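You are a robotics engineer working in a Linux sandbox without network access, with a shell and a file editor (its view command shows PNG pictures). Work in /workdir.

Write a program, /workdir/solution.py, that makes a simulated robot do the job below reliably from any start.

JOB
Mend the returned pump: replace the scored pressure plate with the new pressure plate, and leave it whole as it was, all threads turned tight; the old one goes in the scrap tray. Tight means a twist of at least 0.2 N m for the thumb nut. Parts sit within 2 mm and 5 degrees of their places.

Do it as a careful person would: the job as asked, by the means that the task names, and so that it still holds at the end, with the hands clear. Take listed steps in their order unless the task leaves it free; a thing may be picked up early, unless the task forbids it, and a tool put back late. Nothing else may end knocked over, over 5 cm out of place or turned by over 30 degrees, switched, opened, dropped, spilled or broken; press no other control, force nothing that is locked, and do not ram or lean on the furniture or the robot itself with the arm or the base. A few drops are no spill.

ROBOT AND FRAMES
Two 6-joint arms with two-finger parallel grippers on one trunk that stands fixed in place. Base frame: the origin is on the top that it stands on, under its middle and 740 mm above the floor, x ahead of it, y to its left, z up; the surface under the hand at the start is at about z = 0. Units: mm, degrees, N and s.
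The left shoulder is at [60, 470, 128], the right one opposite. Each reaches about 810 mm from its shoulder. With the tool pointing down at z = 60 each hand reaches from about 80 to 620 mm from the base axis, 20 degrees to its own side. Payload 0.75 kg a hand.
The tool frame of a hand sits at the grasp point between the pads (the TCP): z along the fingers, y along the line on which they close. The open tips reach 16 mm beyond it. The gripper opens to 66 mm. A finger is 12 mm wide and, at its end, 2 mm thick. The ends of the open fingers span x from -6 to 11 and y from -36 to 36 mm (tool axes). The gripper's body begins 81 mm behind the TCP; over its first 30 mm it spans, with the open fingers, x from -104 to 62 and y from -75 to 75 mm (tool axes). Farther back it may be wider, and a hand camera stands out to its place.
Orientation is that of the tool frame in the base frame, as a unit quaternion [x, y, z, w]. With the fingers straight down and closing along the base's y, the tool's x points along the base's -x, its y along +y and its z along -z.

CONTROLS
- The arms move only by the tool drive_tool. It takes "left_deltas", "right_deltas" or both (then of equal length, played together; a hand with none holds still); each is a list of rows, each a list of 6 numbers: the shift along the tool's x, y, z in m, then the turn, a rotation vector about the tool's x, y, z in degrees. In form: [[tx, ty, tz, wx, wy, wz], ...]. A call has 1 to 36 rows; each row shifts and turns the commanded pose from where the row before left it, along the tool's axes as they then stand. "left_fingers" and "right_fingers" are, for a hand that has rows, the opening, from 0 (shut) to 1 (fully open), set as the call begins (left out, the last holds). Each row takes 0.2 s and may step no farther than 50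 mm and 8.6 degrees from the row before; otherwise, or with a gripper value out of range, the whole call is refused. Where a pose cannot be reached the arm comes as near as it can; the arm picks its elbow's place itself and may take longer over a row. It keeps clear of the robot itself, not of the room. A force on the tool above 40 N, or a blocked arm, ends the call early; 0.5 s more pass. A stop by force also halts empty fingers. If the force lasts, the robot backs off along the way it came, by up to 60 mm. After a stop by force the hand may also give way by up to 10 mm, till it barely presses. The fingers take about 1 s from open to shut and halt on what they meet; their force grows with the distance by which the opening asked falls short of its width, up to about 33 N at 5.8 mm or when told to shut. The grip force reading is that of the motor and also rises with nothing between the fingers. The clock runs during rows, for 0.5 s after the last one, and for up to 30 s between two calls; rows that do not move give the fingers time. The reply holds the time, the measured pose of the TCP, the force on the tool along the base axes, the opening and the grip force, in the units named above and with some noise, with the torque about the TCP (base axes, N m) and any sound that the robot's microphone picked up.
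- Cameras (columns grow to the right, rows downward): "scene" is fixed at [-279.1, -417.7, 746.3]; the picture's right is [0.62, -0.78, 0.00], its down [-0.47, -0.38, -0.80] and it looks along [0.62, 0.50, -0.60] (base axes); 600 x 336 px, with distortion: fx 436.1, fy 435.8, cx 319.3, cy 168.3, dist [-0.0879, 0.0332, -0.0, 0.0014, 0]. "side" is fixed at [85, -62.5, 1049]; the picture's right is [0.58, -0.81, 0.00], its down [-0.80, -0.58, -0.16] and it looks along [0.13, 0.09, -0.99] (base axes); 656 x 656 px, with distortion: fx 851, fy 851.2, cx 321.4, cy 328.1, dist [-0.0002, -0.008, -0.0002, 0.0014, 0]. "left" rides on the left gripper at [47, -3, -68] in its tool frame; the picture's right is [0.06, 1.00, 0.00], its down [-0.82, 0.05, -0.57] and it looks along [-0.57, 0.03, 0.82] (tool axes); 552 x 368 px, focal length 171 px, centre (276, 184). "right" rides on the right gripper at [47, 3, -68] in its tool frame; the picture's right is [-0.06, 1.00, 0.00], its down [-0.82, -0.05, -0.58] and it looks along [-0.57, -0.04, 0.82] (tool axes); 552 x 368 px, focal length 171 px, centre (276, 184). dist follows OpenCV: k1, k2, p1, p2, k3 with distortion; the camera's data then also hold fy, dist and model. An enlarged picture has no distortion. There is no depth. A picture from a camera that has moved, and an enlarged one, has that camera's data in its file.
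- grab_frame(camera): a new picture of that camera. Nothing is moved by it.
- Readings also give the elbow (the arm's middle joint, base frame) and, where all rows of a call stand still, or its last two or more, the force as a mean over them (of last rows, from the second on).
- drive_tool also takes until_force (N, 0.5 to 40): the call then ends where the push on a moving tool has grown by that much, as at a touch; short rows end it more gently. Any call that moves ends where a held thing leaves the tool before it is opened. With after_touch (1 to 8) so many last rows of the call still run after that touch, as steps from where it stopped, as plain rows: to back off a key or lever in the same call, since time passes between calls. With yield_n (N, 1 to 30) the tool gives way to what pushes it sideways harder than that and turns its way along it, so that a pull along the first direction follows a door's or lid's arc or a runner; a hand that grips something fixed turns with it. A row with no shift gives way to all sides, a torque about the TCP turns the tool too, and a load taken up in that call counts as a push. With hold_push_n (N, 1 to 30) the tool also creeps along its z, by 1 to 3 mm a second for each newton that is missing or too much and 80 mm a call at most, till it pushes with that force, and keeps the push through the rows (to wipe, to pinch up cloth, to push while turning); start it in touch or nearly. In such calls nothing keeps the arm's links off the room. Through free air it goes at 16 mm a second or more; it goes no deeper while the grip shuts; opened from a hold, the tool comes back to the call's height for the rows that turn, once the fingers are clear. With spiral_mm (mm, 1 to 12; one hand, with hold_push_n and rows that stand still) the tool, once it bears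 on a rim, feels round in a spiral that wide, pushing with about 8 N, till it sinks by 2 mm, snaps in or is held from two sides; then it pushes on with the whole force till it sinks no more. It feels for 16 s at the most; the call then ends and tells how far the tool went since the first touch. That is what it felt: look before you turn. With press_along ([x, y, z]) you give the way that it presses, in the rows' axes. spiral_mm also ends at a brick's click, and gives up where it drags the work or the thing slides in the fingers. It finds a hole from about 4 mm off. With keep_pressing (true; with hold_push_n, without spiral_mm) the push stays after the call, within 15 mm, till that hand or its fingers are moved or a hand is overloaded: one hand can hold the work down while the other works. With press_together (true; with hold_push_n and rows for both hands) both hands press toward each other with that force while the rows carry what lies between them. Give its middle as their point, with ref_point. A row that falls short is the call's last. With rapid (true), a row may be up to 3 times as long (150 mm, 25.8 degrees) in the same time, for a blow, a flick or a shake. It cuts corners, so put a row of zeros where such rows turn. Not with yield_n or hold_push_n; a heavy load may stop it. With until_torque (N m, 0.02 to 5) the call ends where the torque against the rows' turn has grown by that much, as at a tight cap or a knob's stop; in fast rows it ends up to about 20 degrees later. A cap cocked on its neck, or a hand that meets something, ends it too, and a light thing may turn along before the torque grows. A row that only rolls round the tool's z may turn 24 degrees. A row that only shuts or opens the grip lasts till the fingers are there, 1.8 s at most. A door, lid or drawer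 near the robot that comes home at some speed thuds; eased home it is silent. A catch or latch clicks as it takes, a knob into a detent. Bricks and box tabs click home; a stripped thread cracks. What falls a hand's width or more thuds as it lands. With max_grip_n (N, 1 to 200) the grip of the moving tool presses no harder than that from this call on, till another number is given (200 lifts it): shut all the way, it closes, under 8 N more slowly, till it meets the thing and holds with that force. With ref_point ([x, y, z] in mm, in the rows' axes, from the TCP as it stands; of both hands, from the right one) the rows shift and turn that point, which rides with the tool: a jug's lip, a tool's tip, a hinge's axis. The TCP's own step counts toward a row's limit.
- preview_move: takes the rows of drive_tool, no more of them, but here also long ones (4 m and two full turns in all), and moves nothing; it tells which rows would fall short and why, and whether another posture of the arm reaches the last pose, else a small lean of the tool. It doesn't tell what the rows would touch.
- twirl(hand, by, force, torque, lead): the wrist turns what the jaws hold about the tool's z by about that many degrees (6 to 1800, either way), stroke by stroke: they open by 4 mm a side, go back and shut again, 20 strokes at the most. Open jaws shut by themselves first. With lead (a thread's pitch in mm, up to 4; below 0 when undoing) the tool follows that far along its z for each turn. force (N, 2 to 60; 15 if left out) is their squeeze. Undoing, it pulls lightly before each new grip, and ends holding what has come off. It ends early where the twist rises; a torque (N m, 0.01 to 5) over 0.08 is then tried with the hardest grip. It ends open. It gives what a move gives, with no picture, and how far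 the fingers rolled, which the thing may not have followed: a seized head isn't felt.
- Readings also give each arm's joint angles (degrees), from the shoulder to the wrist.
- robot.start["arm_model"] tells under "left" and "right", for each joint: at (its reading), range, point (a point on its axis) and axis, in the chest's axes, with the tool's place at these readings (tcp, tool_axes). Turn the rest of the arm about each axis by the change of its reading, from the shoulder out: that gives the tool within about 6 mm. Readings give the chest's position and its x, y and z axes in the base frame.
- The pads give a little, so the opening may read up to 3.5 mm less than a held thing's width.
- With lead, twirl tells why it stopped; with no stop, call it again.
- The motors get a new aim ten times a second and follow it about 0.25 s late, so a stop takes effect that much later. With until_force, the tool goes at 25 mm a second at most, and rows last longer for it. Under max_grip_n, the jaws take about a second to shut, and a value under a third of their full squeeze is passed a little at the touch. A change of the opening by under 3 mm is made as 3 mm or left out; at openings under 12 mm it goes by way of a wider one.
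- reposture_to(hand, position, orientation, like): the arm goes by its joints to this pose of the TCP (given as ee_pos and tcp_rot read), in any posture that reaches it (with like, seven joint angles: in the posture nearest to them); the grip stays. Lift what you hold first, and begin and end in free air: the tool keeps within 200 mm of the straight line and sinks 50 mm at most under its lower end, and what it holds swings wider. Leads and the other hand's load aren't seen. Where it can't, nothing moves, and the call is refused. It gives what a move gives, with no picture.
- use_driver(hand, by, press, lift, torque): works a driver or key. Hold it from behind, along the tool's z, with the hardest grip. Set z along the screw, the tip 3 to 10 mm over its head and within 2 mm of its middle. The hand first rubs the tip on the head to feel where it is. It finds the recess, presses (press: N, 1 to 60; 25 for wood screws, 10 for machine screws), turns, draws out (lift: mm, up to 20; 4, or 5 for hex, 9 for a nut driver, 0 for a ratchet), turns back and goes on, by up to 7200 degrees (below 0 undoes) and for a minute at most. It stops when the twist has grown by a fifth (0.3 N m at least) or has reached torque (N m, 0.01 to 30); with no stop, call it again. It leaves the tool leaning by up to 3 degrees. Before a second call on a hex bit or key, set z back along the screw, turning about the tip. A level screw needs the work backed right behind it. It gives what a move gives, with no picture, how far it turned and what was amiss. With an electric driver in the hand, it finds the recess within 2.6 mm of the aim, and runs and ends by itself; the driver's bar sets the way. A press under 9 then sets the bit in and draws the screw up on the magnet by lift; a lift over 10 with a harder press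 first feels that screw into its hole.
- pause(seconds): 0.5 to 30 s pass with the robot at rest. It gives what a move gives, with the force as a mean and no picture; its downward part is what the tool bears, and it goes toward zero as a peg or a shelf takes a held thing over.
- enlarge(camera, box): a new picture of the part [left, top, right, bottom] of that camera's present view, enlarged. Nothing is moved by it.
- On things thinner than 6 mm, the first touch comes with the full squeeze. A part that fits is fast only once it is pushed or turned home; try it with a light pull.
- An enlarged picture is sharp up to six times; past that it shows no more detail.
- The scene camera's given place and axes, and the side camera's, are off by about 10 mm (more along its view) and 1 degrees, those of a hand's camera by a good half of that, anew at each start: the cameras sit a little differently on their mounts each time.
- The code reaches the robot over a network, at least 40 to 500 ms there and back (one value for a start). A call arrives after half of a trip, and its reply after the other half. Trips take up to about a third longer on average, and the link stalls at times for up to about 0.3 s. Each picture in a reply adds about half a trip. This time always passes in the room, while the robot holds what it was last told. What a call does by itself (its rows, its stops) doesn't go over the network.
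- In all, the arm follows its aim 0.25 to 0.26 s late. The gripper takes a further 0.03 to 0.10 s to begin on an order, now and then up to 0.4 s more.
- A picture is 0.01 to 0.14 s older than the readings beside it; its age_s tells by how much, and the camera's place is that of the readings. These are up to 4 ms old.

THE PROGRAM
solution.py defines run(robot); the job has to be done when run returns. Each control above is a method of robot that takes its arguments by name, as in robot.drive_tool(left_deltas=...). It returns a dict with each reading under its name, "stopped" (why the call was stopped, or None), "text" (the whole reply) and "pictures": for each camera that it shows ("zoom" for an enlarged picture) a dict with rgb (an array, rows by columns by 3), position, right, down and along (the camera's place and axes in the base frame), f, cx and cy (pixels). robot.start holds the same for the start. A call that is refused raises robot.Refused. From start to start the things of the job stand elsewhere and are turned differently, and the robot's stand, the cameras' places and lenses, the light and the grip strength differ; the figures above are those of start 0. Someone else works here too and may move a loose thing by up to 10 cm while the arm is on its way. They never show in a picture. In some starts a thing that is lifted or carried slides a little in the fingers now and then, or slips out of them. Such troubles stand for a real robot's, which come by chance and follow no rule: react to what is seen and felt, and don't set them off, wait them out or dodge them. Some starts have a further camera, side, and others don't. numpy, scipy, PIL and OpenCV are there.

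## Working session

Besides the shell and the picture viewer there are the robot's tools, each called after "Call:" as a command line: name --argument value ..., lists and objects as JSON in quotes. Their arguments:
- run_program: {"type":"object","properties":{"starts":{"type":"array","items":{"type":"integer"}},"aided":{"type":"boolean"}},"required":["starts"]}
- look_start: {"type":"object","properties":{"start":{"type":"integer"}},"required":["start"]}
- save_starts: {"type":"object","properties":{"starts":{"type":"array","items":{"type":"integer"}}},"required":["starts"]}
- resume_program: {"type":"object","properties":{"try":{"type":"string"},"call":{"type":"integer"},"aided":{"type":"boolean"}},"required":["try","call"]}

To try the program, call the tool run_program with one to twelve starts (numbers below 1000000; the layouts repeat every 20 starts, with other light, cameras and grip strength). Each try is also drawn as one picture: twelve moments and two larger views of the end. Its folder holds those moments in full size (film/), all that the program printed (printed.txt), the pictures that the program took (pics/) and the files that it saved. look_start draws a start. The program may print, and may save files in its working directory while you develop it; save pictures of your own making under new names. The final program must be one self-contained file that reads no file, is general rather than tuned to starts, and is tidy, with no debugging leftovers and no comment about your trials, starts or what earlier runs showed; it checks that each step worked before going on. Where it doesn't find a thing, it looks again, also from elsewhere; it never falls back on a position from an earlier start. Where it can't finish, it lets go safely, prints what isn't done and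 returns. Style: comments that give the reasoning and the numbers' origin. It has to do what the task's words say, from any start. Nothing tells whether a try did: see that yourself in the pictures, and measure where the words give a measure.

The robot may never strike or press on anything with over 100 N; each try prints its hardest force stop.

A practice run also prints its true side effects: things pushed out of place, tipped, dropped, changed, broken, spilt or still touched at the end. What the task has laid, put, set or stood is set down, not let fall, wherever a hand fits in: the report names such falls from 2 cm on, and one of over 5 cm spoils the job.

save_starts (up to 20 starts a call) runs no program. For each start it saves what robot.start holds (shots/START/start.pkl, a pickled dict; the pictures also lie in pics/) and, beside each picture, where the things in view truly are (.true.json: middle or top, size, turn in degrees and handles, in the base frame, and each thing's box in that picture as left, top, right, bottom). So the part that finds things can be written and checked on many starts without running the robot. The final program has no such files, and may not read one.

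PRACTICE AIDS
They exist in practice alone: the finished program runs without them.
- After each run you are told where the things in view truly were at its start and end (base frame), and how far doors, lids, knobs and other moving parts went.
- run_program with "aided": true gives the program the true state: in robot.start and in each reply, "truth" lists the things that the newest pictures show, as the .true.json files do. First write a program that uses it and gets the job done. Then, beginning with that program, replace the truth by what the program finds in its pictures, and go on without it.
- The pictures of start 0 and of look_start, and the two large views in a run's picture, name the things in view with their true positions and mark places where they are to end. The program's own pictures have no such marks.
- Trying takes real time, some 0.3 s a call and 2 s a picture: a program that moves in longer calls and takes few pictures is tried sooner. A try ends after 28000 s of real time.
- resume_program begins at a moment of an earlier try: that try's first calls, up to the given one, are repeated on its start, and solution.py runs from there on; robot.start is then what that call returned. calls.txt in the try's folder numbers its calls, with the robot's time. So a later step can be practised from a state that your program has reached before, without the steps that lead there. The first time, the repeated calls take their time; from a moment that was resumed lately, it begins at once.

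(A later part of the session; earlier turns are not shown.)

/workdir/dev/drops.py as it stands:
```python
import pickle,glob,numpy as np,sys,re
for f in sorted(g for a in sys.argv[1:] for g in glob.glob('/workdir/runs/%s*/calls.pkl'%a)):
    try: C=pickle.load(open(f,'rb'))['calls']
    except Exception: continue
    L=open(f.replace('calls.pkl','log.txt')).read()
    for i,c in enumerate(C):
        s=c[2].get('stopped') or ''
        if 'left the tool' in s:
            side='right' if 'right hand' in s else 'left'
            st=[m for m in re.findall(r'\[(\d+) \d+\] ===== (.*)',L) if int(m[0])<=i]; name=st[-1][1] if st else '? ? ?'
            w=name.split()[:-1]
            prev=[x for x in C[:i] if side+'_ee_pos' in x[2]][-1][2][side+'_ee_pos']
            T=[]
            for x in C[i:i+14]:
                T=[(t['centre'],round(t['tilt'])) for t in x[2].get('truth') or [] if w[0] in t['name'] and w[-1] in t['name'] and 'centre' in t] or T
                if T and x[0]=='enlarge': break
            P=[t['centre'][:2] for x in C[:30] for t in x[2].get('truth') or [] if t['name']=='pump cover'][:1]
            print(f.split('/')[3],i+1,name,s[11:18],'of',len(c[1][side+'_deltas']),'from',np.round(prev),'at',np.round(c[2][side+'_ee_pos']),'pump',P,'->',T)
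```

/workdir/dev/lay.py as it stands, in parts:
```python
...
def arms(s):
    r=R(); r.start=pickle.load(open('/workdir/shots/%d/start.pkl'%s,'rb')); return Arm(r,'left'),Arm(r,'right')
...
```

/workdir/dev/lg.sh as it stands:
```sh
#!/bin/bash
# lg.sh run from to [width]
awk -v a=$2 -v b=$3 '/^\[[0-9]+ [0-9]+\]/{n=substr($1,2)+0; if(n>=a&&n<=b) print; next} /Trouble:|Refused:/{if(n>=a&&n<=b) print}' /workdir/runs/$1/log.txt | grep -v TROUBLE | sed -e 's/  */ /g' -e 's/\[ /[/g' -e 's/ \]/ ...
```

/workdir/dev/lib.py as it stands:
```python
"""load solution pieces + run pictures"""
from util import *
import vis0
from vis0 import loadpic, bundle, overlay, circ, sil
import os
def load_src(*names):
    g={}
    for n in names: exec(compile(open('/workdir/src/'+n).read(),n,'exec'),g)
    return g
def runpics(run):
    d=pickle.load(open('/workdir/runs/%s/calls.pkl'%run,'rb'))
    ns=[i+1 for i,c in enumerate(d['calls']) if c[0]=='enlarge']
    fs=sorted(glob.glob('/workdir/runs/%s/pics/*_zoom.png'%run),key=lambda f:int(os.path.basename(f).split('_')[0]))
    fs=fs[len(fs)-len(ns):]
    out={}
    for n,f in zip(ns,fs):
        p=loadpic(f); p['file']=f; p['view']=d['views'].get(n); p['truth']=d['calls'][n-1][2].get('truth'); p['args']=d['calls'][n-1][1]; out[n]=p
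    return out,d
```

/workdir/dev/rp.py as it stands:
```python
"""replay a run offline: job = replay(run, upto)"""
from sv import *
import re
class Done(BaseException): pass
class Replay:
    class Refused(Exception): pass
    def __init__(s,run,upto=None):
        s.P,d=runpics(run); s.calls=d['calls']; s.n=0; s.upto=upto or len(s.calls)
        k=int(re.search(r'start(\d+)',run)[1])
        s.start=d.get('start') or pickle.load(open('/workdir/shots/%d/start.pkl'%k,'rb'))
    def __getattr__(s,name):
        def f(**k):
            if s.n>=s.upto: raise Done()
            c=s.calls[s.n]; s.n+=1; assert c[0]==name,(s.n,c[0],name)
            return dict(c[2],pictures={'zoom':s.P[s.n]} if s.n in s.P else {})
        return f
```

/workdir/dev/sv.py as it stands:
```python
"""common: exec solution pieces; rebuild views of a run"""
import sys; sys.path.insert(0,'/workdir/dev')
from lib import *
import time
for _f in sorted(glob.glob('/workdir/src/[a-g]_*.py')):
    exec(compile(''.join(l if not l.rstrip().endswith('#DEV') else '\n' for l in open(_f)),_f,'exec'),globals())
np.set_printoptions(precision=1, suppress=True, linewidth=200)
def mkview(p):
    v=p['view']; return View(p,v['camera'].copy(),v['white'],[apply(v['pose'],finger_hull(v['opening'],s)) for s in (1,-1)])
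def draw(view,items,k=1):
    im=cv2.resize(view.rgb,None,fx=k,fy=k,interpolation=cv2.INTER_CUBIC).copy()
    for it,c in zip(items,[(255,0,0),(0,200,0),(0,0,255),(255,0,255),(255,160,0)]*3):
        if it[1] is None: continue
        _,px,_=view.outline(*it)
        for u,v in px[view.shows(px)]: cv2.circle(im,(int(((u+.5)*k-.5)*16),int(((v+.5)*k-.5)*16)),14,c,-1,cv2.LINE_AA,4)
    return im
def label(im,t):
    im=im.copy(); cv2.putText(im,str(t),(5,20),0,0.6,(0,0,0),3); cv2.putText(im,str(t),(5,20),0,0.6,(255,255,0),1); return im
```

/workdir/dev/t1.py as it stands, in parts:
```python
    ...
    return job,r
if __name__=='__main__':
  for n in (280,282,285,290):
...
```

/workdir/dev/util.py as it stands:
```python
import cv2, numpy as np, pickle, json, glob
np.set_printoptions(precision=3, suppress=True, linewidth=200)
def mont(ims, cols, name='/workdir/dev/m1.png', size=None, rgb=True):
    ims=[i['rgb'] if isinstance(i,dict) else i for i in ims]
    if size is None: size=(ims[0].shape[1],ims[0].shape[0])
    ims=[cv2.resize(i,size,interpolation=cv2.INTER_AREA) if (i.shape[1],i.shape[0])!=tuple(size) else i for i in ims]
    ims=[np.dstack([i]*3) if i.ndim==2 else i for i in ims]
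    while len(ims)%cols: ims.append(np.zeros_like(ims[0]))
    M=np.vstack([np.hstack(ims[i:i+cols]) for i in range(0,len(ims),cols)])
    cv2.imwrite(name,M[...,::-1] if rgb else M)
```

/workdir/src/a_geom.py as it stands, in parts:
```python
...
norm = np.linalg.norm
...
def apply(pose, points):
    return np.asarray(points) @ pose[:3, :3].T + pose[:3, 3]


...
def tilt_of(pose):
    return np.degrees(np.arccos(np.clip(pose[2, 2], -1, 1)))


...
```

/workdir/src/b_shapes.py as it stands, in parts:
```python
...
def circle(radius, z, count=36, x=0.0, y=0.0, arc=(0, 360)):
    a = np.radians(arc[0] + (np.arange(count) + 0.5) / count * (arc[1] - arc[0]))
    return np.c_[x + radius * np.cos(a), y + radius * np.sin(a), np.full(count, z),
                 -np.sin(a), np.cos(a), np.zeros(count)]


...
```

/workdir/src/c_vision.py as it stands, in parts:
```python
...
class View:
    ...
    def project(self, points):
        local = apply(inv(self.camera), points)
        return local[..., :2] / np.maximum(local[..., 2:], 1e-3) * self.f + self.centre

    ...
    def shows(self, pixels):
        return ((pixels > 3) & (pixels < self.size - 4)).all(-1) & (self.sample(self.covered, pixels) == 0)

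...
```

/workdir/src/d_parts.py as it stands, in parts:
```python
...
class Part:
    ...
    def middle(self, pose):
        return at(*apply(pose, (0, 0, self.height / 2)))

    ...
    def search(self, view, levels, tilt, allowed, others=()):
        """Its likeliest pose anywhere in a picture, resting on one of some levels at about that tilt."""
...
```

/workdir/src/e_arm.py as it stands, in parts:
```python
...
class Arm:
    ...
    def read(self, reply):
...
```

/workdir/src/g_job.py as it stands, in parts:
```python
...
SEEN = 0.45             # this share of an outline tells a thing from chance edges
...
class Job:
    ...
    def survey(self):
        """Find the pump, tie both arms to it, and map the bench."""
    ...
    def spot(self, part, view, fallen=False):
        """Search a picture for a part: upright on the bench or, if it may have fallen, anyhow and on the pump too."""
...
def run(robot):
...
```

Call:
run_program --starts '[20,26,32,33,34,35,36,37,38,28,30,45]' --aided true

```text
start 20: the program ran to its end; ended at 691 s after 311 calls; force stops 0; side effects: rp nut on the floor; picture: runs/016_start20/film.png
truly, at the start (base frame, mm): new pressure plate middle [235.0, -118.0, 15.0], turned -7.0 degrees; pump cover middle [315.0, 100.0, 97.0], turned -90.0 degrees; thumb nut middle [315.0, 152.0, 115.0], turned -90.0 degrees; thumb nut middle [315.0, 48.0, 115.0], turned -90.0 degrees; scrap top [370.0, -190.0, 4.0], turned -90.0 degrees; leaflet middle [520.0, 170.0, 133.0], turned -92.0 degrees; scrap tray middle [370.0, -190.0, 14.0], turned -90.0 degrees
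truly, at the end (base frame, mm): new pressure plate middle [235.0, -118.0, 15.0], turned -7.0 degrees; pump cover middle [315.0, 100.0, 97.0], turned -90.0 degrees; thumb nut middle [-3715.0, 1612.0, -727.0], turned -21.0 degrees; thumb nut middle [315.0, 48.0, 115.0], turned -90.0 degrees; scrap top [370.0, -190.0, 4.0], turned -90.0 degrees; scrap tray middle [370.0, -190.0, 14.0], turned -90.0 degrees; leaflet middle [520.0, 170.0, 133.0], turned -92.0 degrees
take
    self.reach_for(part, toward)
    ~~~~~~~~~~~~~~^^^^^^^^^^^^^^
  File "solution.py", line 1304, in reach_for
    self.seek(part)
    ~~~~~~~~~^^^^^^
  File "solution.py", line 1228, in seek
    raise Trouble("the %s was not found" % part.name)
<run_path>.Trouble: the thumb nut was not found

start 26: the program ran to its end; ended at 945 s after 535 calls; force stops 1, the hardest at 52 N; side effects: none; picture: runs/016_start26/film.png
truly, at the start (base frame, mm): new pressure plate middle [261.0, -124.0, 15.0], turned -8.0 degrees; pump cover middle [165.0, 0.0, 97.0], turned -90.0 degrees; thumb nut middle [165.0, 52.0, 115.0], turned -90.0 degrees; thumb nut middle [165.0, -52.0, 115.0], turned -90.0 degrees; scrap top [220.0, -290.0, 4.0], turned -90.0 degrees; low stacking crate middle [510.0, 490.0, 55.0], turned -90.0 degrees; scrap tray middle [220.0, -290.0, 14.0], turned -90.0 degrees; leaflet middle [480.0, -58.0, 133.0], turned -105.0 degrees; low stacking crate middle [510.0, -490.0, 55.0], turned -91.0 degrees
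truly, at the end (base frame, mm): new pressure plate middle [261.0, -124.0, 15.0], turned -8.0 degrees; plate spring middle [165.0, 0.0, 82.0], turned -90.0 degrees; backing ring middle [70.0, 48.0, 4.0], turned 108.0 degrees; pump cover middle [259.0, 233.0, 31.0], turned -89.0 degrees; thumb nut middle [261.0, 112.0, 8.0], turned 147.0 degrees; thumb nut middle [155.0, 170.0, 8.0], turned -89.0 degrees; scored pressure plate middle [165.0, 0.0, 81.0], turned -90.0 degrees; scrap top [220.0, -290.0, 4.0], turned -90.0 degrees; scrap tray middle [220.0, -290.0, 14.0], turned -90.0 degrees; low stacking crate middle [510.0, -490.0, 55.0], turned -91.0 degrees
8, in g
    try: r = f(**k)
             ~^^^^^
           ~~~~~~~~~~~~^^
Refused: row 1 steps farther than a row can; nothing moved

start 32: the program ran to its end; ended at 4433 s after 1129 calls; force stops 0; side effects: none; picture: runs/016_start32/film.png
truly, at the start (base frame, mm): new pressure plate middle [309.0, 172.0, 15.0], turned -119.0 degrees; pump cover middle [265.0, 50.0, 97.0], turned -90.0 degrees; thumb nut middle [265.0, 102.0, 115.0], turned -90.0 degrees; thumb nut middle [265.0, -2.0, 115.0], turned -90.0 degrees; scrap top [207.0, -159.0, 4.0], turned -55.0 degrees; scrap tray middle [207.0, -159.0, 14.0], turned -55.0 degrees; leaflet middle [521.0, 82.0, 133.0], turned -87.0 degrees
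truly, at the end (base frame, mm): new pressure plate middle [265.0, 50.0, 81.0], turned -90.0 degrees; plate spring middle [265.0, 48.0, 82.0], turned -117.0 degrees; backing ring middle [265.0, 50.0, 93.0], turned -173.0 degrees; pump cover middle [404.0, 29.0, 31.0], turned -89.0 degrees; thumb nut middle [179.0, 175.0, 8.0], turned 104.0 degrees; thumb nut middle [237.0, 221.0, 8.0], turned -56.0 degrees; scored pressure plate middle [209.0, -158.0, 19.0], turned 63.0 degrees; scrap top [207.0, -158.0, 4.0], turned -55.0 degrees; scrap tray middle [207.0, -158.0, 14.0], turned -55.0 degrees; low stacking crate middle [610.0, -440.0, 55.0], turned -91.0 degrees
level - pose[2, 3])) @ pose) for pose in (arm.pose, goal))
                ~~~~~~~~~~~^^^^^^^^^^^^^^^^^^^^^^^^^^^^^^^^^^^^^^^^^
  File "solution.py", line 746, in leaning
    raise Trouble("a place is out of the %s arm's reach" % self.side)
<run_path>.Trouble: a place is out of the left arm's reach

start 33: the program ran to its end; ended at 776 s after 310 calls; force stops 0; side effects: rp nut on the floor; picture: runs/016_start33/film.png
truly, at the start (base frame, mm): new pressure plate middle [158.0, 117.0, 15.0], turned 145.0 degrees; pump cover middle [315.0, 100.0, 97.0], turned -90.0 degrees; thumb nut middle [315.0, 152.0, 115.0], turned -90.0 degrees; thumb nut middle [315.0, 48.0, 115.0], turned -90.0 degrees; scrap top [332.0, -55.0, 4.0], turned 90.0 degrees; scrap tray middle [332.0, -55.0, 14.0], turned 90.0 degrees; leaflet middle [580.0, 67.0, 133.0], turned -82.0 degrees
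truly, at the end (base frame, mm): new pressure plate middle [158.0, 117.0, 15.0], turned 145.0 degrees; pump cover middle [315.0, 100.0, 97.0], turned -90.0 degrees; thumb nut middle [831.0, 2172.0, -727.0], turned -100.0 degrees; thumb nut middle [315.0, 48.0, 115.0], turned -90.0 degrees; scrap top [332.0, -55.0, 4.0], turned 90.0 degrees
take
    self.reach_for(part, toward)
    ~~~~~~~~~~~~~~^^^^^^^^^^^^^^
  File "solution.py", line 1304, in reach_for
    self.seek(part)
    ~~~~~~~~~^^^^^^
  File "solution.py", line 1228, in seek
    raise Trouble("the %s was not found" % part.name)
<run_path>.Trouble: the thumb nut was not found

start 34: the program ran to its end; ended at 2139 s after 1171 calls; force stops 0; side effects: rp plate was dropped, not set down; rp nut was dropped, not set down; rp nut was dropped, not set down; picture: runs/016_start34/film.png
truly, at the start (base frame, mm): new pressure plate middle [125.0, 169.0, 15.0], turned -122.0 degrees; pump cover middle [315.0, 150.0, 97.0], turned -90.0 degrees; thumb nut middle [315.0, 202.0, 115.0], turned -90.0 degrees; thumb nut middle [315.0, 98.0, 115.0], turned -90.0 degrees; scrap top [370.0, -140.0, 4.0], turned -90.0 degrees; scrap tray middle [370.0, -140.0, 14.0], turned -90.0 degrees; leaflet middle [597.0, 136.0, 133.0], turned -78.0 degrees
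truly, at the end (base frame, mm): new pressure plate middle [315.0, 150.0, 81.0], turned -90.0 degrees; pump cover middle [316.0, 150.0, 97.0], turned -90.0 degrees; thumb nut middle [315.0, 202.0, 115.0], turned 96.0 degrees; thumb nut middle [315.0, 98.0, 115.0], turned -160.0 degrees; scored pressure plate middle [370.0, -139.0, 19.0], turned -149.0 degrees; scrap top [371.0, -140.0, 4.0], turned -90.0 degrees; scrap tray middle [371.0, -140.0, 14.0], turned -90.0 degrees
The pump is mended.

start 35: the program ran to its end; ended at 918 s after 453 calls; force stops 2, the hardest at 63 N; side effects: none; picture: runs/016_start35/film.png
truly, at the start (base frame, mm): new pressure plate middle [256.0, 9.0, 15.0], turned -135.0 degrees; pump cover middle [215.0, 150.0, 97.0], turned -90.0 degrees; thumb nut middle [215.0, 202.0, 115.0], turned -90.0 degrees; thumb nut middle [215.0, 98.0, 115.0], turned -90.0 degrees; scrap top [270.0, -140.0, 4.0], turned -90.0 degrees; leaflet middle [448.0, 232.0, 133.0], turned -89.0 degrees; low stacking crate middle [560.0, -340.0, 55.0], turned -91.0 degrees
truly, at the end (base frame, mm): new pressure plate middle [256.0, 9.0, 15.0], turned -135.0 degrees; pump cover middle [215.0, 150.0, 97.0], turned -90.0 degrees; thumb nut middle [263.0, 310.0, 8.0], turned -7.0 degrees; thumb nut middle [213.0, 117.0, 120.0], turned 21.0 degrees; scrap top [270.0, -140.0, 4.0], turned -90.0 degrees; leaflet middle [448.0, 232.0, 133.0], turned -89.0 degrees; scrap tray middle [270.0, -140.0, 14.0], turned -90.0 degrees; low stacking crate middle [560.0, -340.0, 55.0], turned -91.0 degrees
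take
    self.reach_for(part, toward)
    ~~~~~~~~~~~~~~^^^^^^^^^^^^^^
  File "solution.py", line 1304, in reach_for
    self.seek(part)
    ~~~~~~~~~^^^^^^
  File "solution.py", line 1228, in seek
    raise Trouble("the %s was not found" % part.name)
<run_path>.Trouble: the thumb nut was not found

start 36: the program ran to its end; ended at 656 s after 298 calls; force stops 0; side effects: rp nut on the floor; picture: runs/016_start36/film.png
truly, at the start (base frame, mm): new pressure plate middle [131.0, -6.0, 15.0], turned -44.0 degrees; pump cover middle [315.0, 150.0, 97.0], turned -90.0 degrees; thumb nut middle [315.0, 202.0, 115.0], turned -90.0 degrees; thumb nut middle [315.0, 98.0, 115.0], turned -90.0 degrees; scrap top [370.0, -140.0, 4.0], turned -90.0 degrees; leaflet middle [573.0, 127.0, 133.0], turned -81.0 degrees
truly, at the end (base frame, mm): new pressure plate middle [131.0, -6.0, 15.0], turned -44.0 degrees; pump cover middle [315.0, 150.0, 97.0], turned -90.0 degrees; thumb nut middle [61.0, 2068.0, -727.0], turned -79.0 degrees; thumb nut middle [315.0, 98.0, 115.0], turned -90.0 degrees; scrap top [370.0, -140.0, 4.0], turned -90.0 degrees; scrap tray middle [370.0, -140.0, 14.0], turned -90.0 degrees
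take
    self.reach_for(part, toward)
    ~~~~~~~~~~~~~~^^^^^^^^^^^^^^
  File "solution.py", line 1304, in reach_for
    self.seek(part)
    ~~~~~~~~~^^^^^^
  File "solution.py", line 1228, in seek
    raise Trouble("the %s was not found" % part.name)
<run_path>.Trouble: the thumb nut was not found

start 37: the program ran to its end; ended at 689 s after 295 calls; force stops 0; side effects: rp nut on the floor; picture: runs/016_start37/film.png
truly, at the start (base frame, mm): new pressure plate middle [192.0, -94.0, 15.0], turned -104.0 degrees; pump cover middle [315.0, 50.0, 97.0], turned -90.0 degrees; thumb nut middle [315.0, 102.0, 115.0], turned -90.0 degrees; thumb nut middle [315.0, -2.0, 115.0], turned -90.0 degrees; scrap top [358.0, -126.0, 4.0], turned 79.0 degrees; scrap tray middle [358.0, -126.0, 14.0], turned 79.0 degrees; leaflet middle [589.0, 47.0, 133.0], turned -84.0 degrees
truly, at the end (base frame, mm): new pressure plate middle [192.0, -94.0, 15.0], turned -104.0 degrees; pump cover middle [315.0, 50.0, 97.0], turned -90.0 degrees; thumb nut middle [35.0, 226.0, -732.0], turned 111.0 degrees; thumb nut middle [315.0, -2.0, 115.0], turned -90.0 degrees; scrap top [358.0, -126.0, 4.0], turned 79.0 degrees; scrap tray middle [358.0, -126.0, 14.0], turned 79.0 degrees
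take
    self.reach_for(part, toward)
    ~~~~~~~~~~~~~~^^^^^^^^^^^^^^
  File "solution.py", line 1304, in reach_for
    self.seek(part)
    ~~~~~~~~~^^^^^^
  File "solution.py", line 1228, in seek
    raise Trouble("the %s was not found" % part.name)
<run_path>.Trouble: the thumb nut was not found

start 38: the program ran to its end; ended at 2143 s after 1255 calls; force stops 0; side effects: rp plate old was dropped, not set down; rp nut was dropped, not set down; picture: runs/016_start38/film.png
truly, at the start (base frame, mm): new pressure plate middle [320.0, -33.0, 15.0], turned -155.0 degrees; pump cover middle [265.0, 100.0, 97.0], turned -90.0 degrees; thumb nut middle [265.0, 152.0, 115.0], turned -90.0 degrees; thumb nut middle [265.0, 48.0, 115.0], turned -90.0 degrees; scrap top [320.0, -190.0, 4.0], turned -90.0 degrees; scrap tray middle [320.0, -190.0, 14.0], turned -90.0 degrees; leaflet middle [546.0, 98.0, 133.0], turned -104.0 degrees
truly, at the end (base frame, mm): new pressure plate middle [265.0, 100.0, 81.0], turned 90.0 degrees; pump cover middle [266.0, 100.0, 97.0], turned -90.0 degrees; thumb nut middle [265.0, 152.0, 115.0], turned -127.0 degrees; thumb nut middle [265.0, 48.0, 115.0], turned -67.0 degrees; scored pressure plate middle [319.0, -190.0, 19.0], turned -45.0 degrees; scrap top [320.0, -190.0, 4.0], turned -90.0 degrees; scrap tray middle [320.0, -190.0, 14.0], turned -90.0 degrees
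The pump is mended.

start 28: the program ran to its end; ended at 1371 s after 577 calls; force stops 0; side effects: none; picture: runs/016_start28/film.png
truly, at the start (base frame, mm): new pressure plate middle [119.0, 120.0, 15.0], turned 159.0 degrees; pump cover middle [265.0, 150.0, 97.0], turned -90.0 degrees; thumb nut middle [265.0, 202.0, 115.0], turned -90.0 degrees; thumb nut middle [265.0, 98.0, 115.0], turned -90.0 degrees; scrap top [273.0, -62.0, 4.0], turned -70.0 degrees; leaflet middle [562.0, 111.0, 133.0], turned -100.0 degrees; low stacking crate middle [610.0, -340.0, 55.0], turned -91.0 degrees
truly, at the end (base frame, mm): new pressure plate middle [119.0, 120.0, 15.0], turned 159.0 degrees; pump cover middle [265.0, 150.0, 97.0], turned -90.0 degrees; thumb nut middle [364.0, 265.0, 8.0], turned -62.0 degrees; thumb nut middle [181.0, 353.0, 13.0], turned 64.0 degrees; scrap top [273.0, -62.0, 4.0], turned -70.0 degrees; scrap tray middle [273.0, -62.0, 14.0], turned -70.0 degrees; leaflet middle [562.0, 111.0, 133.0], turned -100.0 degrees
^^^^^^^^^^^^
  File "solution.py", line 1325, in take
    self.reach_for(part, toward)
    ~~~~~~~~~~~~~~^^^^^^^^^^^^^^
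  File "solution.py", line 1322, in reach_for
    raise Trouble("the fingers did not get round the %s" % part.name)
<run_path>.Trouble: the fingers did not get round the thumb nut

start 30: the program ran to its end; ended at 2130 s after 637 calls; force stops 0; side effects: none; picture: runs/016_start30/film.png
truly, at the start (base frame, mm): new pressure plate middle [398.0, -77.0, 15.0], turned 142.0 degrees; pump cover middle [315.0, 50.0, 97.0], turned -90.0 degrees; thumb nut middle [315.0, 102.0, 115.0], turned -90.0 degrees; thumb nut middle [315.0, -2.0, 115.0], turned -90.0 degrees; scrap top [370.0, -240.0, 4.0], turned -90.0 degrees; scrap tray middle [370.0, -240.0, 14.0], turned -90.0 degrees; leaflet middle [606.0, 65.0, 133.0], turned -104.0 degrees
truly, at the end (base frame, mm): 
^^^^^^^^^^^^
  File "solution.py", line 1325, in take
    self.reach_for(part, toward)
    ~~~~~~~~~~~~~~^^^^^^^^^^^^^^
  File "solution.py", line 1322, in reach_for
    raise Trouble("the fingers did not get round the %s" % part.name)
<run_path>.Trouble: the fingers did not get round the new plate

start 45: the program ran to its end; ended at 1056 s after 296 calls; force stops 4, the hardest at 45 N; side effects: none; picture: runs/016_start45/film.png
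truly, at the start (base frame, mm): new pressure plate middle [304.0, -46.0, 15.0], turned 115.0 degrees; pump cover middle [215.0, 100.0, 97.0], turned -90.0 degrees; thumb nut middle [215.0, 152.0, 115.0], turned -90.0 degrees; thumb nut middle [215.0, 48.0, 115.0], turned -90.0 degrees; scrap top [152.0, -121.0, 4.0], turned -7.0 degrees; leaflet middle [488.0, 76.0, 133.0], turned -97.0 degrees; scrap tray middle [152.0, -121.0, 14.0], turned -7.0 degrees
truly, at the end (base frame, mm): new pressure plate middle [304.0, -46.0, 15.0], turned 115.0 degrees; plate spring middle [215.0, 100.0, 82.0], turned -90.0 degrees; backing ring middle [215.0, 100.0, 93.0], turned -90.0 degrees; pump cover middle [374.0, 171.0, 39.0], turned -97.0 degrees; thumb nut middle [128.0, 222.0, 8.0], turned -102.0 degrees; thumb nut middle [293.0, 245.0, 8.0], turned -50.0 degrees; scored pressure plate middle [215.0, 100.0, 81.0], turned -90.0 degrees; scrap top [152.0, -121.0, 4.0], turned -7.0 degrees; leaflet middle [617.0, 60.0, 133.0], turned -116.0 degrees; low stacking crate middle [560.0, -390.0, 55.0], turned -91.0 degrees
):
       ~~~~~~~~~~^^^^^^^^^^^^^^^^^^^^^
  File "solution.py", line 804, in drive
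    raise Trouble(reply["stopped"])
<run_path>.Trouble: stopped in row 7 (right hand): the force on the tool passed its limit at 43 N (the readings are from after the stop); the commanded pose is now the measured one
```

```bash
cd /workdir/dev; cat > sd.py <<'E'
import sys,glob,re
for f in sorted([g for a in sys.argv[1:] for g in glob.glob('/workdir/runs/%s/log.txt'%(a+'*' if len(a)==3 else a))]):
    L=open(f).read().split('\n'); out=[]; last=''; ns=0; sp=None
    def flush():
        global sp,ns
        if sp: out.append('%s x%d'%(sp,ns)); sp=None; ns=0
    for l in L:
        m=re.match(r'\[(\d+) \d+\] (.*)',l)
        if m: last=m[1]
        t=re.sub(r'\s+',' ',m[2]) if m else ''
        if t.startswith('STAGED'): flush(); out.append('\n  %s %s'%(last,re.sub(r'\.\d*','',t)))
        elif t.startswith('spot ') and int(last)>45:
            g=re.search(r' (\d+) (\d\.\d+) (?:\[.*?\] (\d+))?.*?(?:T:(.*))?$',t); sp='spot@%s %s t%s T%s'%(g[1],g[2],g[3],re.sub(r'\.\d*| y\S+','',g[4] or '')); ns+=1
        elif re.search(r'Trouble:|Refused:|Error',l) and 'staged' not in l:
            flush(); s='!'+re.sub(r'.*?(Trouble|Refused): |\(the readings.*|; the commanded.*|stopped in row \d+ \(\w+ hand\): |the ','',l)[:44]
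            if not out or out[-1].split('@')[0]!=s: out.append(s+'@'+last)
        elif t.startswith('measure'): flush()
        elif t.startswith('park') and not re.search(r'\] 0 ',t): out.append('park@%s t%s'%(last,re.search(r'\] (\d+) ',t)[1]))
    flush(); print(f.split('/')[3],'; '.join(out))
E
python3 sd.py 016
```

```text
016_start20 !held thing left tool@105; spot@155 0.0 tNone T x14; !thumb nut was not found@155; spot@207 0.0 tNone T x15; !thumb nut was not found@207; spot@259 0.0 tNone T x15; !thumb nut was not found@259; spot@311 0.0 tNone T x15; !thumb nut was not found@311
016_start26 
  94 STAGED over thumb nut [ 22 63 154] 0; spot@105 0.73 t23 T[ 0 -0 0] z22 t23 x2; !force on tool passed its limit at 52 N @128; !held thing left tool@242; spot@249 0.76 t1 T[0 0 0] z8 t0 x2; 
  310 STAGED high backing ring [-73 126 153] 39; spot@328 0.68 t4 T[ 0 1 -1] z4 t180 x4; !fingers did not get round backing ring@528; !row 1 steps farther than a row can; nothing @532
016_start28 
  171 STAGED high thumb nut [-135 52 152] 23; spot@252 0.29 t2 T[ 1 -5 -23] z13 t90 x23; !thumb nut was not found@252; spot@375 0.34 t0 T[-2 4 -7] z13 t90 x36; !thumb nut was not found@375; spot@430 0.41 t1 T[ 1 0 -20] z13 t90 x16; !thumb nut was not found@430; spot@574 0.55 t92 T[-2 0 3] z13 t90 x43; !fingers did not get round thumb nut@577
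016_start30 
  230 STAGED high plate spring [-101 196 133] 38; spot@239 0.88 t2 T[0 0 0] z7 t180 x2; spot@292 0.77 t0 T[-0 1 -0] z15 t0 x2; 
  330 STAGED over new plate [-27 -63 143] 0; spot@421 0.65 t130 T[ 1 -1 -3] z18 t131 x19; !fingers did not get round new plate@425; spot@492 0.65 t130 T[ 1 -0 -3 ] z18 t131 x12; !fingers did not get round new plate@496; spot@560 0.67 t130 T[ 0 -0 -4] z18 t131 x12; !fingers did not get round new plate@564; spot@633 0.53 t130 T[ 1 -1 -4] z18 t131 x14; !fingers did not get round new plate@637
016_start32 
  98 STAGED high thumb nut [-82 117 154] 21; spot@107 0.77 t0 T[0 0 1] z8 t180 x2; !held thing left tool@121; spot@132 0.72 t2 T[ 1 0 -5] z8 t0 x3; 
  264 STAGED high backing ring [-118 55 154] 29; spot@274 0.71 t0 T[ 0 -0 -0 ] z4 t0 x2; 
  309 STAGED high plate spring [-110 110 162] 28; spot@318 0.87 t2 T[ 0 -0 -0] z7 t180 x2; !held thing left tool@339; spot@346 0.86 t2 T[ 1 0 -0] z7 t180 x2; 
  384 STAGED high scored plate [-92 -37 139] 0; spot@393 0.81 t0 T[ 0 -0 -0] z15 t0 x2; 
  435 STAGED over new plate [ 5 3 143] 0; spot@445 0.84 t0 T[ 0 -0 -1] z15 t0 x2; !plate spring does not sit right@520; 
  621 STAGED high backing ring [-159 89 131] 28; spot@630 0.68 t0 T[0 0 0] z4 t0 x2; 
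  678 STAGED over cover [ 5 8 140] 1; spot@821 0.22 t2 T[-169 176 0] z31 t180 x41; !cover was not found@821; spot@998 0.2 t2 T[-221 169 -21] z31 t180 x55; !cover was not found@998; spot@1069 0.23 t2 T[-221 168 -22] z31 t180 x22; !cover was not found@1069; spot@1128 0.53 t95 T[178 -2 11] z31 t180 x17; !a place is out of left arm's reach@1129
016_start33 
  108 STAGED high thumb nut [-44 86 161] 31; spot@160 0.0 tNone T x14; !thumb nut was not found@160; spot@210 0.0 tNone T x14; !thumb nut was not found@210; spot@260 0.0 tNone T x14; !thumb nut was not found@260; spot@310 0.0 tNone T x14; !thumb nut was not found@310
016_start34 
  100 STAGED over thumb nut [ 1 56 152] 0; spot@109 0.79 t1 T[-1 -0 -0 ] z8 t0 x2; 
  189 STAGED over thumb nut [-41 62 169] 1; spot@198 0.67 t1 T[-0 -0 -0] z8 t0 x2; 
  269 STAGED high backing ring [-116 71 97] 33; spot@278 0.54 t1 T[ 0 -0 0] z4 t180 x2; 
  311 STAGED over plate spring [ -0 4 140] 1; spot@321 0.84 t1 T[ 0 0 -1 ] z82 t0 x2; 
  356 STAGED over scored plate [ -3 -0 140] 1; spot@416 0.68 t10 T[-0 0 -0 ] z85 t10 x17; 
  480 STAGED high new plate [-178 21 144] 24; spot@489 0.77 t0 T[0 0 0] z15 t0 x2; 
  536 STAGED over plate spring [ 23 27 141] 1; spot@548 0.84 t2 T[-0 -0 -0] z7 t0 x3; 
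  609 STAGED over backing ring [ -2 -1 112] 0; spot@625 0.52 t1 T[-0 0 1] z93 t180 x4; 
  668 STAGED over cover [ 3 5 140] 1; spot@681 0.64 t90 T[ 1 -1 -1] z39 t90 x3; park@697 t14
016_start35 
  96 STAGED over thumb nut [ -0 55 149] 1; spot@105 0.72 t0 T[0 0 0] z8 t180 x2; !force on tool passed its limit at 44 N @126; !force on tool passed its limit at 63 N @145; !held thing left tool@183; spot@190 0.71 t0 T[1 0 0] z8 t180 x2; 
  283 STAGED over thumb nut [ -0 -51 150] 0; spot@293 0.75 t0 T[0 0 0] z123 t0 x2; !held thing left tool@309; spot@356 0.0 tNone T x13; !thumb nut was not found@356; spot@403 0.0 tNone T x13; !thumb nut was not found@403; spot@453 0.0 tNone T x14; !thumb nut was not found@453
016_start36 
  94 STAGED high thumb nut [-97 85 156] 24; spot@146 0.2 t1 T[-182 282 -96] z115 t0 x14; !thumb nut was not found@146; spot@196 0.0 tNone T x14; !thumb nut was not found@196; spot@248 0.19 t0 T[-181 283 -106] z115 t0 x15; !thumb nut was not found@248; spot@298 0.12 t1 T[-164 161 -98] z115 t0 x14; !thumb nut was not found@298
016_start37 
  93 STAGED over thumb nut [-19 64 154] 1; spot@145 0.0 tNone T x14; !thumb nut was not found@145; spot@195 0.0 tNone T x14; !thumb nut was not found@195; spot@245 0.0 tNone T x14; !thumb nut was not found@245; spot@295 0.0 tNone T x14; !thumb nut was not found@295
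016_start38 
  95 STAGED high thumb nut [ 73 116 153 ] 29; spot@104 0.73 t0 T[-0 -0 0 ] z8 t180 x2; 
  240 STAGED over backing ring [-26 5 145] 1; spot@250 0.8 t50 T[ 0 -0 0] z83 t49 x2; 
  289 STAGED over plate spring [-46 12 143] 0; spot@298 0.91 t1 T[-0 -0 0] z7 t180 x2; 
  330 STAGED high scored plate [-110 -106 142 ] 0; spot@339 0.79 t0 T[ 0 -0 1] z15 t0 x2; 
  387 STAGED any new plate [-112 -109 89] 0; spot@396 0.78 t0 T[ 0 0 -0] z15 t0 x2; 
  483 STAGED over backing ring [ 1 -0 129] 1; spot@493 0.72 t0 T[0 0 1] z93 t0 x2; 
  535 STAGED high cover [ 3 223 122] 1; spot@544 0.69 t0 T[-0 0 -0] z31 t0 x2; 
  600 STAGED high thumb nut [-77 122 105] 39; spot@616 0.66 t91 T[-0 -0 1] z13 t90 x4; park@628 t28; park@670 t180; park@692 t106; spot@710 0.58 t91 T[-1 -0 1] z13 t90 x2; park@725 t15; !held thing left tool@908; spot@915 0.69 t1 T[-1 0 0] z8 t180 x2; 
  926 STAGED over thumb nut [ 3 56 149] 0; spot@949 0.73 t0 T[-1 0 0] z8 t0 x6
016_start45 
  100 STAGED over thumb nut [-13 58 153] 0; spot@109 0.75 t0 T[-0 -0 0] z8 t0 x2; 
  216 STAGED over cover [ 35 43 146] 1; spot@282 0.71 t86 T[ 209 -265 -5 ] z39 t90 x17; !force on tool passed its limit at 40 N @284; !force on tool passed its limit at 45 N @288; !force on tool passed its limit at 43 N @292
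```

```bash
cd /workdir/dev; python3 drops.py 016 | cut -c1-200; ./lg.sh 016_start20 100 108 140; echo; ./lg.sh 016_start26 105 130 140; echo; ./lg.sh 016_start35 118 146 140
```

```text
016_start20 105 thumb nut bench row 6 ( of 22 from [314. 141. 148.] at [313. 142. 172.] pump [[315.0, 100.0]] -> [([-3657.0, 1589.0, -727.0], 90), ([315.0, 48.0, 115.0], 0)]
016_start26 242 thumb nut bench row 33  of 36 from [165. -50. 150.] at [153. 172.  91.] pump [[165.0, 0.0]] -> [([261.0, 112.0, 8.0], 0), ([162.0, 163.0, 8.0], 0)]
016_start32 121 thumb nut bench row 7 ( of 36 from [192. -53.  39.] at [192. -52. 106.] pump [[265.0, 50.0]] -> [([105.0, -57.0, 8.0], 0), ([265.0, -2.0, 115.0], 0)]
016_start32 339 plate spring bench row 5 ( of 8 from [115. 210.  75.] at [114. 212.  48.] pump [[265.0, 50.0]] -> [([110.0, 216.0, 7.0], 180)]
016_start35 183 thumb nut bench row 8 ( of 8 from [210. 268.  18.] at [210. 269.  38.] pump [[215.0, 150.0]] -> [([206.0, 266.0, 8.0], 180), ([215.0, 98.0, 115.0], 0)]
016_start35 309 thumb nut bench row 5 ( of 36 from [217. 105. 147.] at [215. 108. 169.] pump [[215.0, 150.0]] -> [([263.0, 310.0, 8.0], 180), ([213.0, 117.0, 120.0], 90)]
016_start38 908 thumb nut pump row 8 ( of 8 from [348. 229.  20.] at [347. 229.  38.] pump [[265.0, 100.0]] -> [([348.0, 226.0, 8.0], 180), ([265.0, 48.0, 115.0], 0)]
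100 turn False 164.5 24.5 [-0.2 1.3 7.5]
101 pull 6.91 3.96 [0 -0.2 -2.3]
104 measure thumb nut 104 0.81 24.5 [-0.4 -0.6 1.3 0 0.6 4.7] [-0.1 0 19.5 0.1 0.5 107.] T:[-0.3 -0.2 0.] z136 y49 t0
104 park thumb nut [255 215 0 0 0 -107.] 0 -15.81
104 travel left [254.8 215.1 41.5] 0 level 170
105 >> drive_tool {} stopped in row 6 (left hand): the held thing left the tool; the commanded pose is now the measured one ['heard: thud']
<run_path>.Trouble: stopped in row 6 (left hand): the held thing left the tool; the commanded pose is now the measured one
106 >> drive_tool {'left_fingers': 0.5454545454545454} None ['heard: thud, thud']
108 travel left [330 131.9 191.] 0 level 0

105 [(0.73, 103, 23, 11), (0.73, 103, 23, 11)]
105 spot thumb nut 105 0.73 [226.5 62.6 22.5] 23 T:[0.3 -0.5 0.5] z22 y-12 t23
106 travel left [237.8 47.8 67.] -172 level 170
108 check thumb nut 108 0.78 [0.5 -0.7 1.1 -0.2 0.3 -0.4] T:[0.8 -1.2 1.6] z22 y-12 t23
109 settle 1.5 True 1 [-2.5 1.7 -3.3] -> [-1.3 -0.7 0.7 -0.5 -0.3 -0.1]
111 check thumb nut 111 0.77 [0 0.4 -0.2 -0.2 0 0.1] T:[0.8 -0.8 1.4] z22 y-12 t23
125 settle 0.7 False 14 [-5.7 0.2 -4.3] -> [-4.6 -1.5 -0.4 0 0.8 -2.1]
127 travel left [233.3 54.4 72.5] 128 level 170
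128 >> drive_tool {} stopped in row 36 (left hand): the force on the tool passed its limit at 52 N (the readings are from after the stop); t
<run_path>.Trouble: stopped in row 36 (left hand): the force on the tool passed its limit at 52 N (the readings are from after the stop); th

123 settle 1.5 False 14 [-4.1 -1.4 -5.7] -> [-2.9 -1.2 -1 0.4 0.4 -1.8]
125 check thumb nut 125 0.72 [0.5 0.5 -0.4 0.1 0 0.] T:[1.8 0.9 0.7] z8 y-29 t180
126 >> drive_tool {} stopped in row 1 (left hand): the force on the tool passed its limit at 44 N (the readings are from after the stop); th
<run_path>.Trouble: stopped in row 1 (left hand): the force on the tool passed its limit at 44 N (the readings are from after the stop); the
129 travel left [215.4 272.3 48.7] 41 level 150
131 check thumb nut 131 0.74 [-1.1 0.8 0.3 0 0.1 0.1] T:[0.6 0.6 1.] z8 y-29 t180
142 settle 1.5 True 11 [-5.4 1 -7.4] -> [-1.1 -2 1.2 -0.5 -0.1 -1.]
144 check thumb nut 144 0.73 [0.3 0 -0.1 -0.1 -0.2 0.1] T:[1 0.7 0.9] z8 y-29 t180
145 >> drive_tool {} stopped in row 1 (left hand): the force on the tool passed its limit at 63 N (the readings are from after the stop); th
<run_path>.Trouble: stopped in row 1 (left hand): the force on the tool passed its limit at 63 N (the readings are from after the stop); the
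```

```bash
cd /workdir/dev; nproc; cat > mkspot.py <<'E'
from rp import *
from multiprocessing import Pool
cv2.setNumThreads(1)
def one(run):
    r=Replay(run); job=Job(r); job.survey(); L=open('/workdir/runs/%s/log.txt'%run).read(); out=[]; seen={}
    c=[t for t in r.start['truth'] if t['name']=='pump cover'][0]['centre']
    for name,n in re.findall(r'\] spot ([a-z ]+) (\d+) ',L):
        n=int(n)
        if n<45 or name=='pump': continue
        p=r.P[n]; V=p['view']; w=name.split()
        ts=[t for t in p['truth'] or [] if w[0] in t['name'] and w[-1] in t['name'] and 'centre' in t and t['centre'][2]>-50]
        idx=[i for i,q in enumerate(job.parts) if q.name==name]
        W=[apply(job.pump,np.array(t['centre'])-[c[0],c[1],0]) for t in ts]
        if len(idx)==2:
            k=int(len(re.findall('===== thumb nut',L[:L.index(' spot %s %d '%(name,n))]))); i=idx[[0,1,1,0][k-1]]; o=V['parts'][sum(idx)-i][0]
            keep=[j for j in range(len(ts)) if norm(W[j][:2]-o[:2,3])>8]; ts=[ts[j] for j in keep]; W=[W[j] for j in keep]
        else: i=idx[0]
        key=(i,tuple(np.round(W[0]/10)) if ts else None); seen[key]=seen.get(key,0)+1
        if seen[key]<=(7 if ts else 2): out.append(dict(id='%s:%d'%(run[9:],n),p=p,i=i,T=W[0] if ts else None,tilt=ts[0]['tilt'] if ts else None,run=run))
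    return run,dict(start=r.start,bare=job.bench.bare,errors=[a.errors for a in job.arms]),out
if __name__=='__main__':
    runs=[os.path.basename(r) for a in sys.argv[2:] for r in sorted(glob.glob('/workdir/runs/%s*'%a))]
    R=Pool(4).map(one,runs); pickle.dump(({a:b for a,b,c in R},[x for a,b,c in R for x in c]),open(sys.argv[1],'wb')); print(sum(len(c) for a,b,c in R))
E
time python3 mkspot.py spot.pkl 016; cat > t_spot.py <<'E'
import os; os.environ['OMP_NUM_THREADS']=os.environ['OPENBLAS_NUM_THREADS']='1'
from sv import *
import re
from multiprocessing import Pool
cv2.setNumThreads(1)
R,D=pickle.load(open(os.environ.get('SP','spot.pkl'),'rb'))
def mk(d):
    class r: start=R[d['run']]['start']
    job=Job(r); V=d['p']['view']; job.pump=V['pump']; job.arm=job.arms[V['side']=='right']
    for p,(pose,f) in zip(job.parts,V['parts']): p.pose,p.fitted=pose,f
    for a,e in zip(job.arms,R[d['run']]['errors']): a.errors=e
    job.bench.bare=cv2.resize(R[d['run']]['bare'].astype(np.uint8),job.bench.bare.shape[::-1],interpolation=0)>0; job.bench.mapped=True
    part=job.parts[d['i']]; part.lost=True
    return job,part,mkview(d['p'])
def one(d):
    job,part,v=mk(d); t=time.time(); pose,share=job.spot(part,v,True)
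    vis=d['T'] is not None and v.shows(v.project(d['T']+circle(part.radius*.6,0,12)[:,:3])).mean()
    e=norm(part.middle(pose)[:3,3]-d['T']) if share and d['T'] is not None else 999
    tl=tilt_of(pose) if share else 0; dt=0 if d['T'] is None else abs(tl-d['tilt'])
    if part.period!=180 and d['T'] is not None: dt=min(dt,abs(180-tl-d['tilt']))
    return dict(id=d['id'],name=part.name,share=share,e=e,dt=dt,tl=tl,tilt=d['tilt'],vis=vis,t=time.time()-t,pose=pose,z=None if d['T'] is None else d['T'][2])
if __name__=='__main__':
    S=[d for d in D if re.match(sys.argv[1] if len(sys.argv)>1 else '',d['id'])]
    O=Pool(os.cpu_count()).map(one,S,1); pickle.dump(O,open('spot_out.pkl','wb')); last=None; ok=bad=0
    for o in O:
        k=(o['id'].split(':')[0],o['name'].split()[-1],o['z'] and round(o['z']),o['tilt'])
        good=o['e']<12 and o['dt']<12; ok+=good and o['share']>SEEN; bad+=not good and o['share']>SEEN
        if o['z'] is None and o['share']<SEEN: continue
        if k!=last: print('\n%s %s z%s t%s:'%k,end=' '); last=k
        print(('%d'%(o['share']*100) if good else '-' if o['vis']<.6 and o['share']<SEEN else '[%s %s%d e%d t%d]'%(o['id'].split(':')[1],'FALSE ' if o['share']>SEEN else '',o['share']*100,o['e'],o['tl'])),end=' ')
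    print('\nok',ok,'false',bad,'time',np.mean([o['t'] for o in O]))
E
time python3 t_spot.py
```

```text
2
138

26 nut z22 t23: 66 73 
26 nut z8 t0: 79 76 
26 ring z4 t180: [317 FALSE 75 e317 t32] 76 67 
28 nut z13 t90: [178 0 e999 t0] - [185 35 e7 t0] [189 0 e999 t0] 60 54 60 
30 spring z7 t180: 94 88 
30 plate zNone tNone: [290 FALSE 78 e999 t0] 
30 plate z15 t0: 76 
30 plate z18 t131: [337 FALSE 47 e354 t43] - [346 21 e407 t0] 64 68 56 52 
32 nut z8 t180: 72 76 
32 nut z8 t0: [126 0 e999 t0] 78 72 
32 ring z4 t0: 69 70 
32 spring z7 t180: 97 87 98 86 
32 plate z15 t0: 82 80 74 84 
32 ring z4 t0: 70 68 
32 cover z31 t180: [685 FALSE 63 e90 t88] [687 FALSE 58 e131 t96] [695 25 e129 t3] [698 32 e24 t3] [702 FALSE 47 e25 t32] [705 FALSE 45 e10 t95] [710 FALSE 54 e225 t96] 
34 nut z8 t0: 73 78 72 66 
34 ring z4 t180: 65 54 
34 spring z82 t0: 90 84 
34 plate z85 t10: 70 [366 0 e999 t0] 70 [372 0 e999 t0] 68 [378 0 e999 t0] 71 
34 plate z15 t0: 88 77 
34 spring z7 t0: [543 0 e999 t0] 91 84 
34 ring z93 t180: [616 FALSE 59 e0 t23] 51 56 52 
34 cover z39 t90: [675 33 e21 t1] 70 64 
35 nut z8 t180: 80 71 78 71 
35 nut z123 t0: 67 74 
35 nut z120 t90: [314 0 e999 t0] [318 0 e999 t0] [321 0 e999 t0] [325 0 e999 t0] [328 0 e999 t0] [332 0 e999 t0] - 
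38 nut z8 t180: 73 73 
38 ring z83 t49: 68 79 
38 spring z7 t180: 81 90 
38 plate z15 t0: 85 78 84 77 
38 ring z93 t0: [490 FALSE 60 e1 t21] 72 
38 cover z31 t0: 65 69 
38 nut z13 t90: [607 42 e28 t1] [610 43 e8 t1] [614 FALSE 49 e16 t97] 65 59 58 
38 nut z8 t180: 81 68 
38 nut z8 t0: - - - - 79 73 
45 nut z8 t0: 74 75 
45 cover z39 t90: [224 FALSE 52 e137 t87] - [231 24 e61 t1] [235 FALSE 57 e257 t97] - [242 FALSE 48 e164 t99] - 
ok 81 false 14 time 4.2059722361357315
real	2m11.836s
user	4m17.681s
sys	0m2.429s

real	4m54.218s
user	9m38.579s
sys	0m4.014s
```

```bash
cd /workdir/dev; cat > v_spot.py <<'E'
from t_spot import *
O={o['id']:o for o in pickle.load(open('spot_out.pkl','rb'))}; ims=[]
for k in sys.argv[1:]:
    d=[d for d in D if d['id']==k][0]; job,part,v=mk(d); im=draw(v,[(part.shape,O[k]['pose'])])
    if d['T'] is not None: u=v.project(d['T']); cv2.drawMarker(im,(int(u[0]),int(u[1])),(0,255,0),0,10)
    ims.append(label(im,k))
mont(ims,3)
E
grep -n 'def mont' -A8 util.py; python3 v_spot.py 28:178 28:185 34:366 35:314 35:321 32:685 45:224 26:317 30:290
```

```text
3:def mont(ims, cols, name='/workdir/dev/m1.png', size=None, rgb=True):
4-    ims=[i['rgb'] if isinstance(i,dict) else i for i in ims]
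5-    if size is None: size=(ims[0].shape[1],ims[0].shape[0])
6-    ims=[cv2.resize(i,size,interpolation=cv2.INTER_AREA) if (i.shape[1],i.shape[0])!=tuple(size) else i for i in ims]
7-    ims=[np.dstack([i]*3) if i.ndim==2 else i for i in ims]
8-    while len(ims)%cols: ims.append(np.zeros_like(ims[0]))
9-    M=np.vstack([np.hstack(ims[i:i+cols]) for i in range(0,len(ims),cols)])
10-    cv2.imwrite(name,M[...,::-1] if rgb else M)
```

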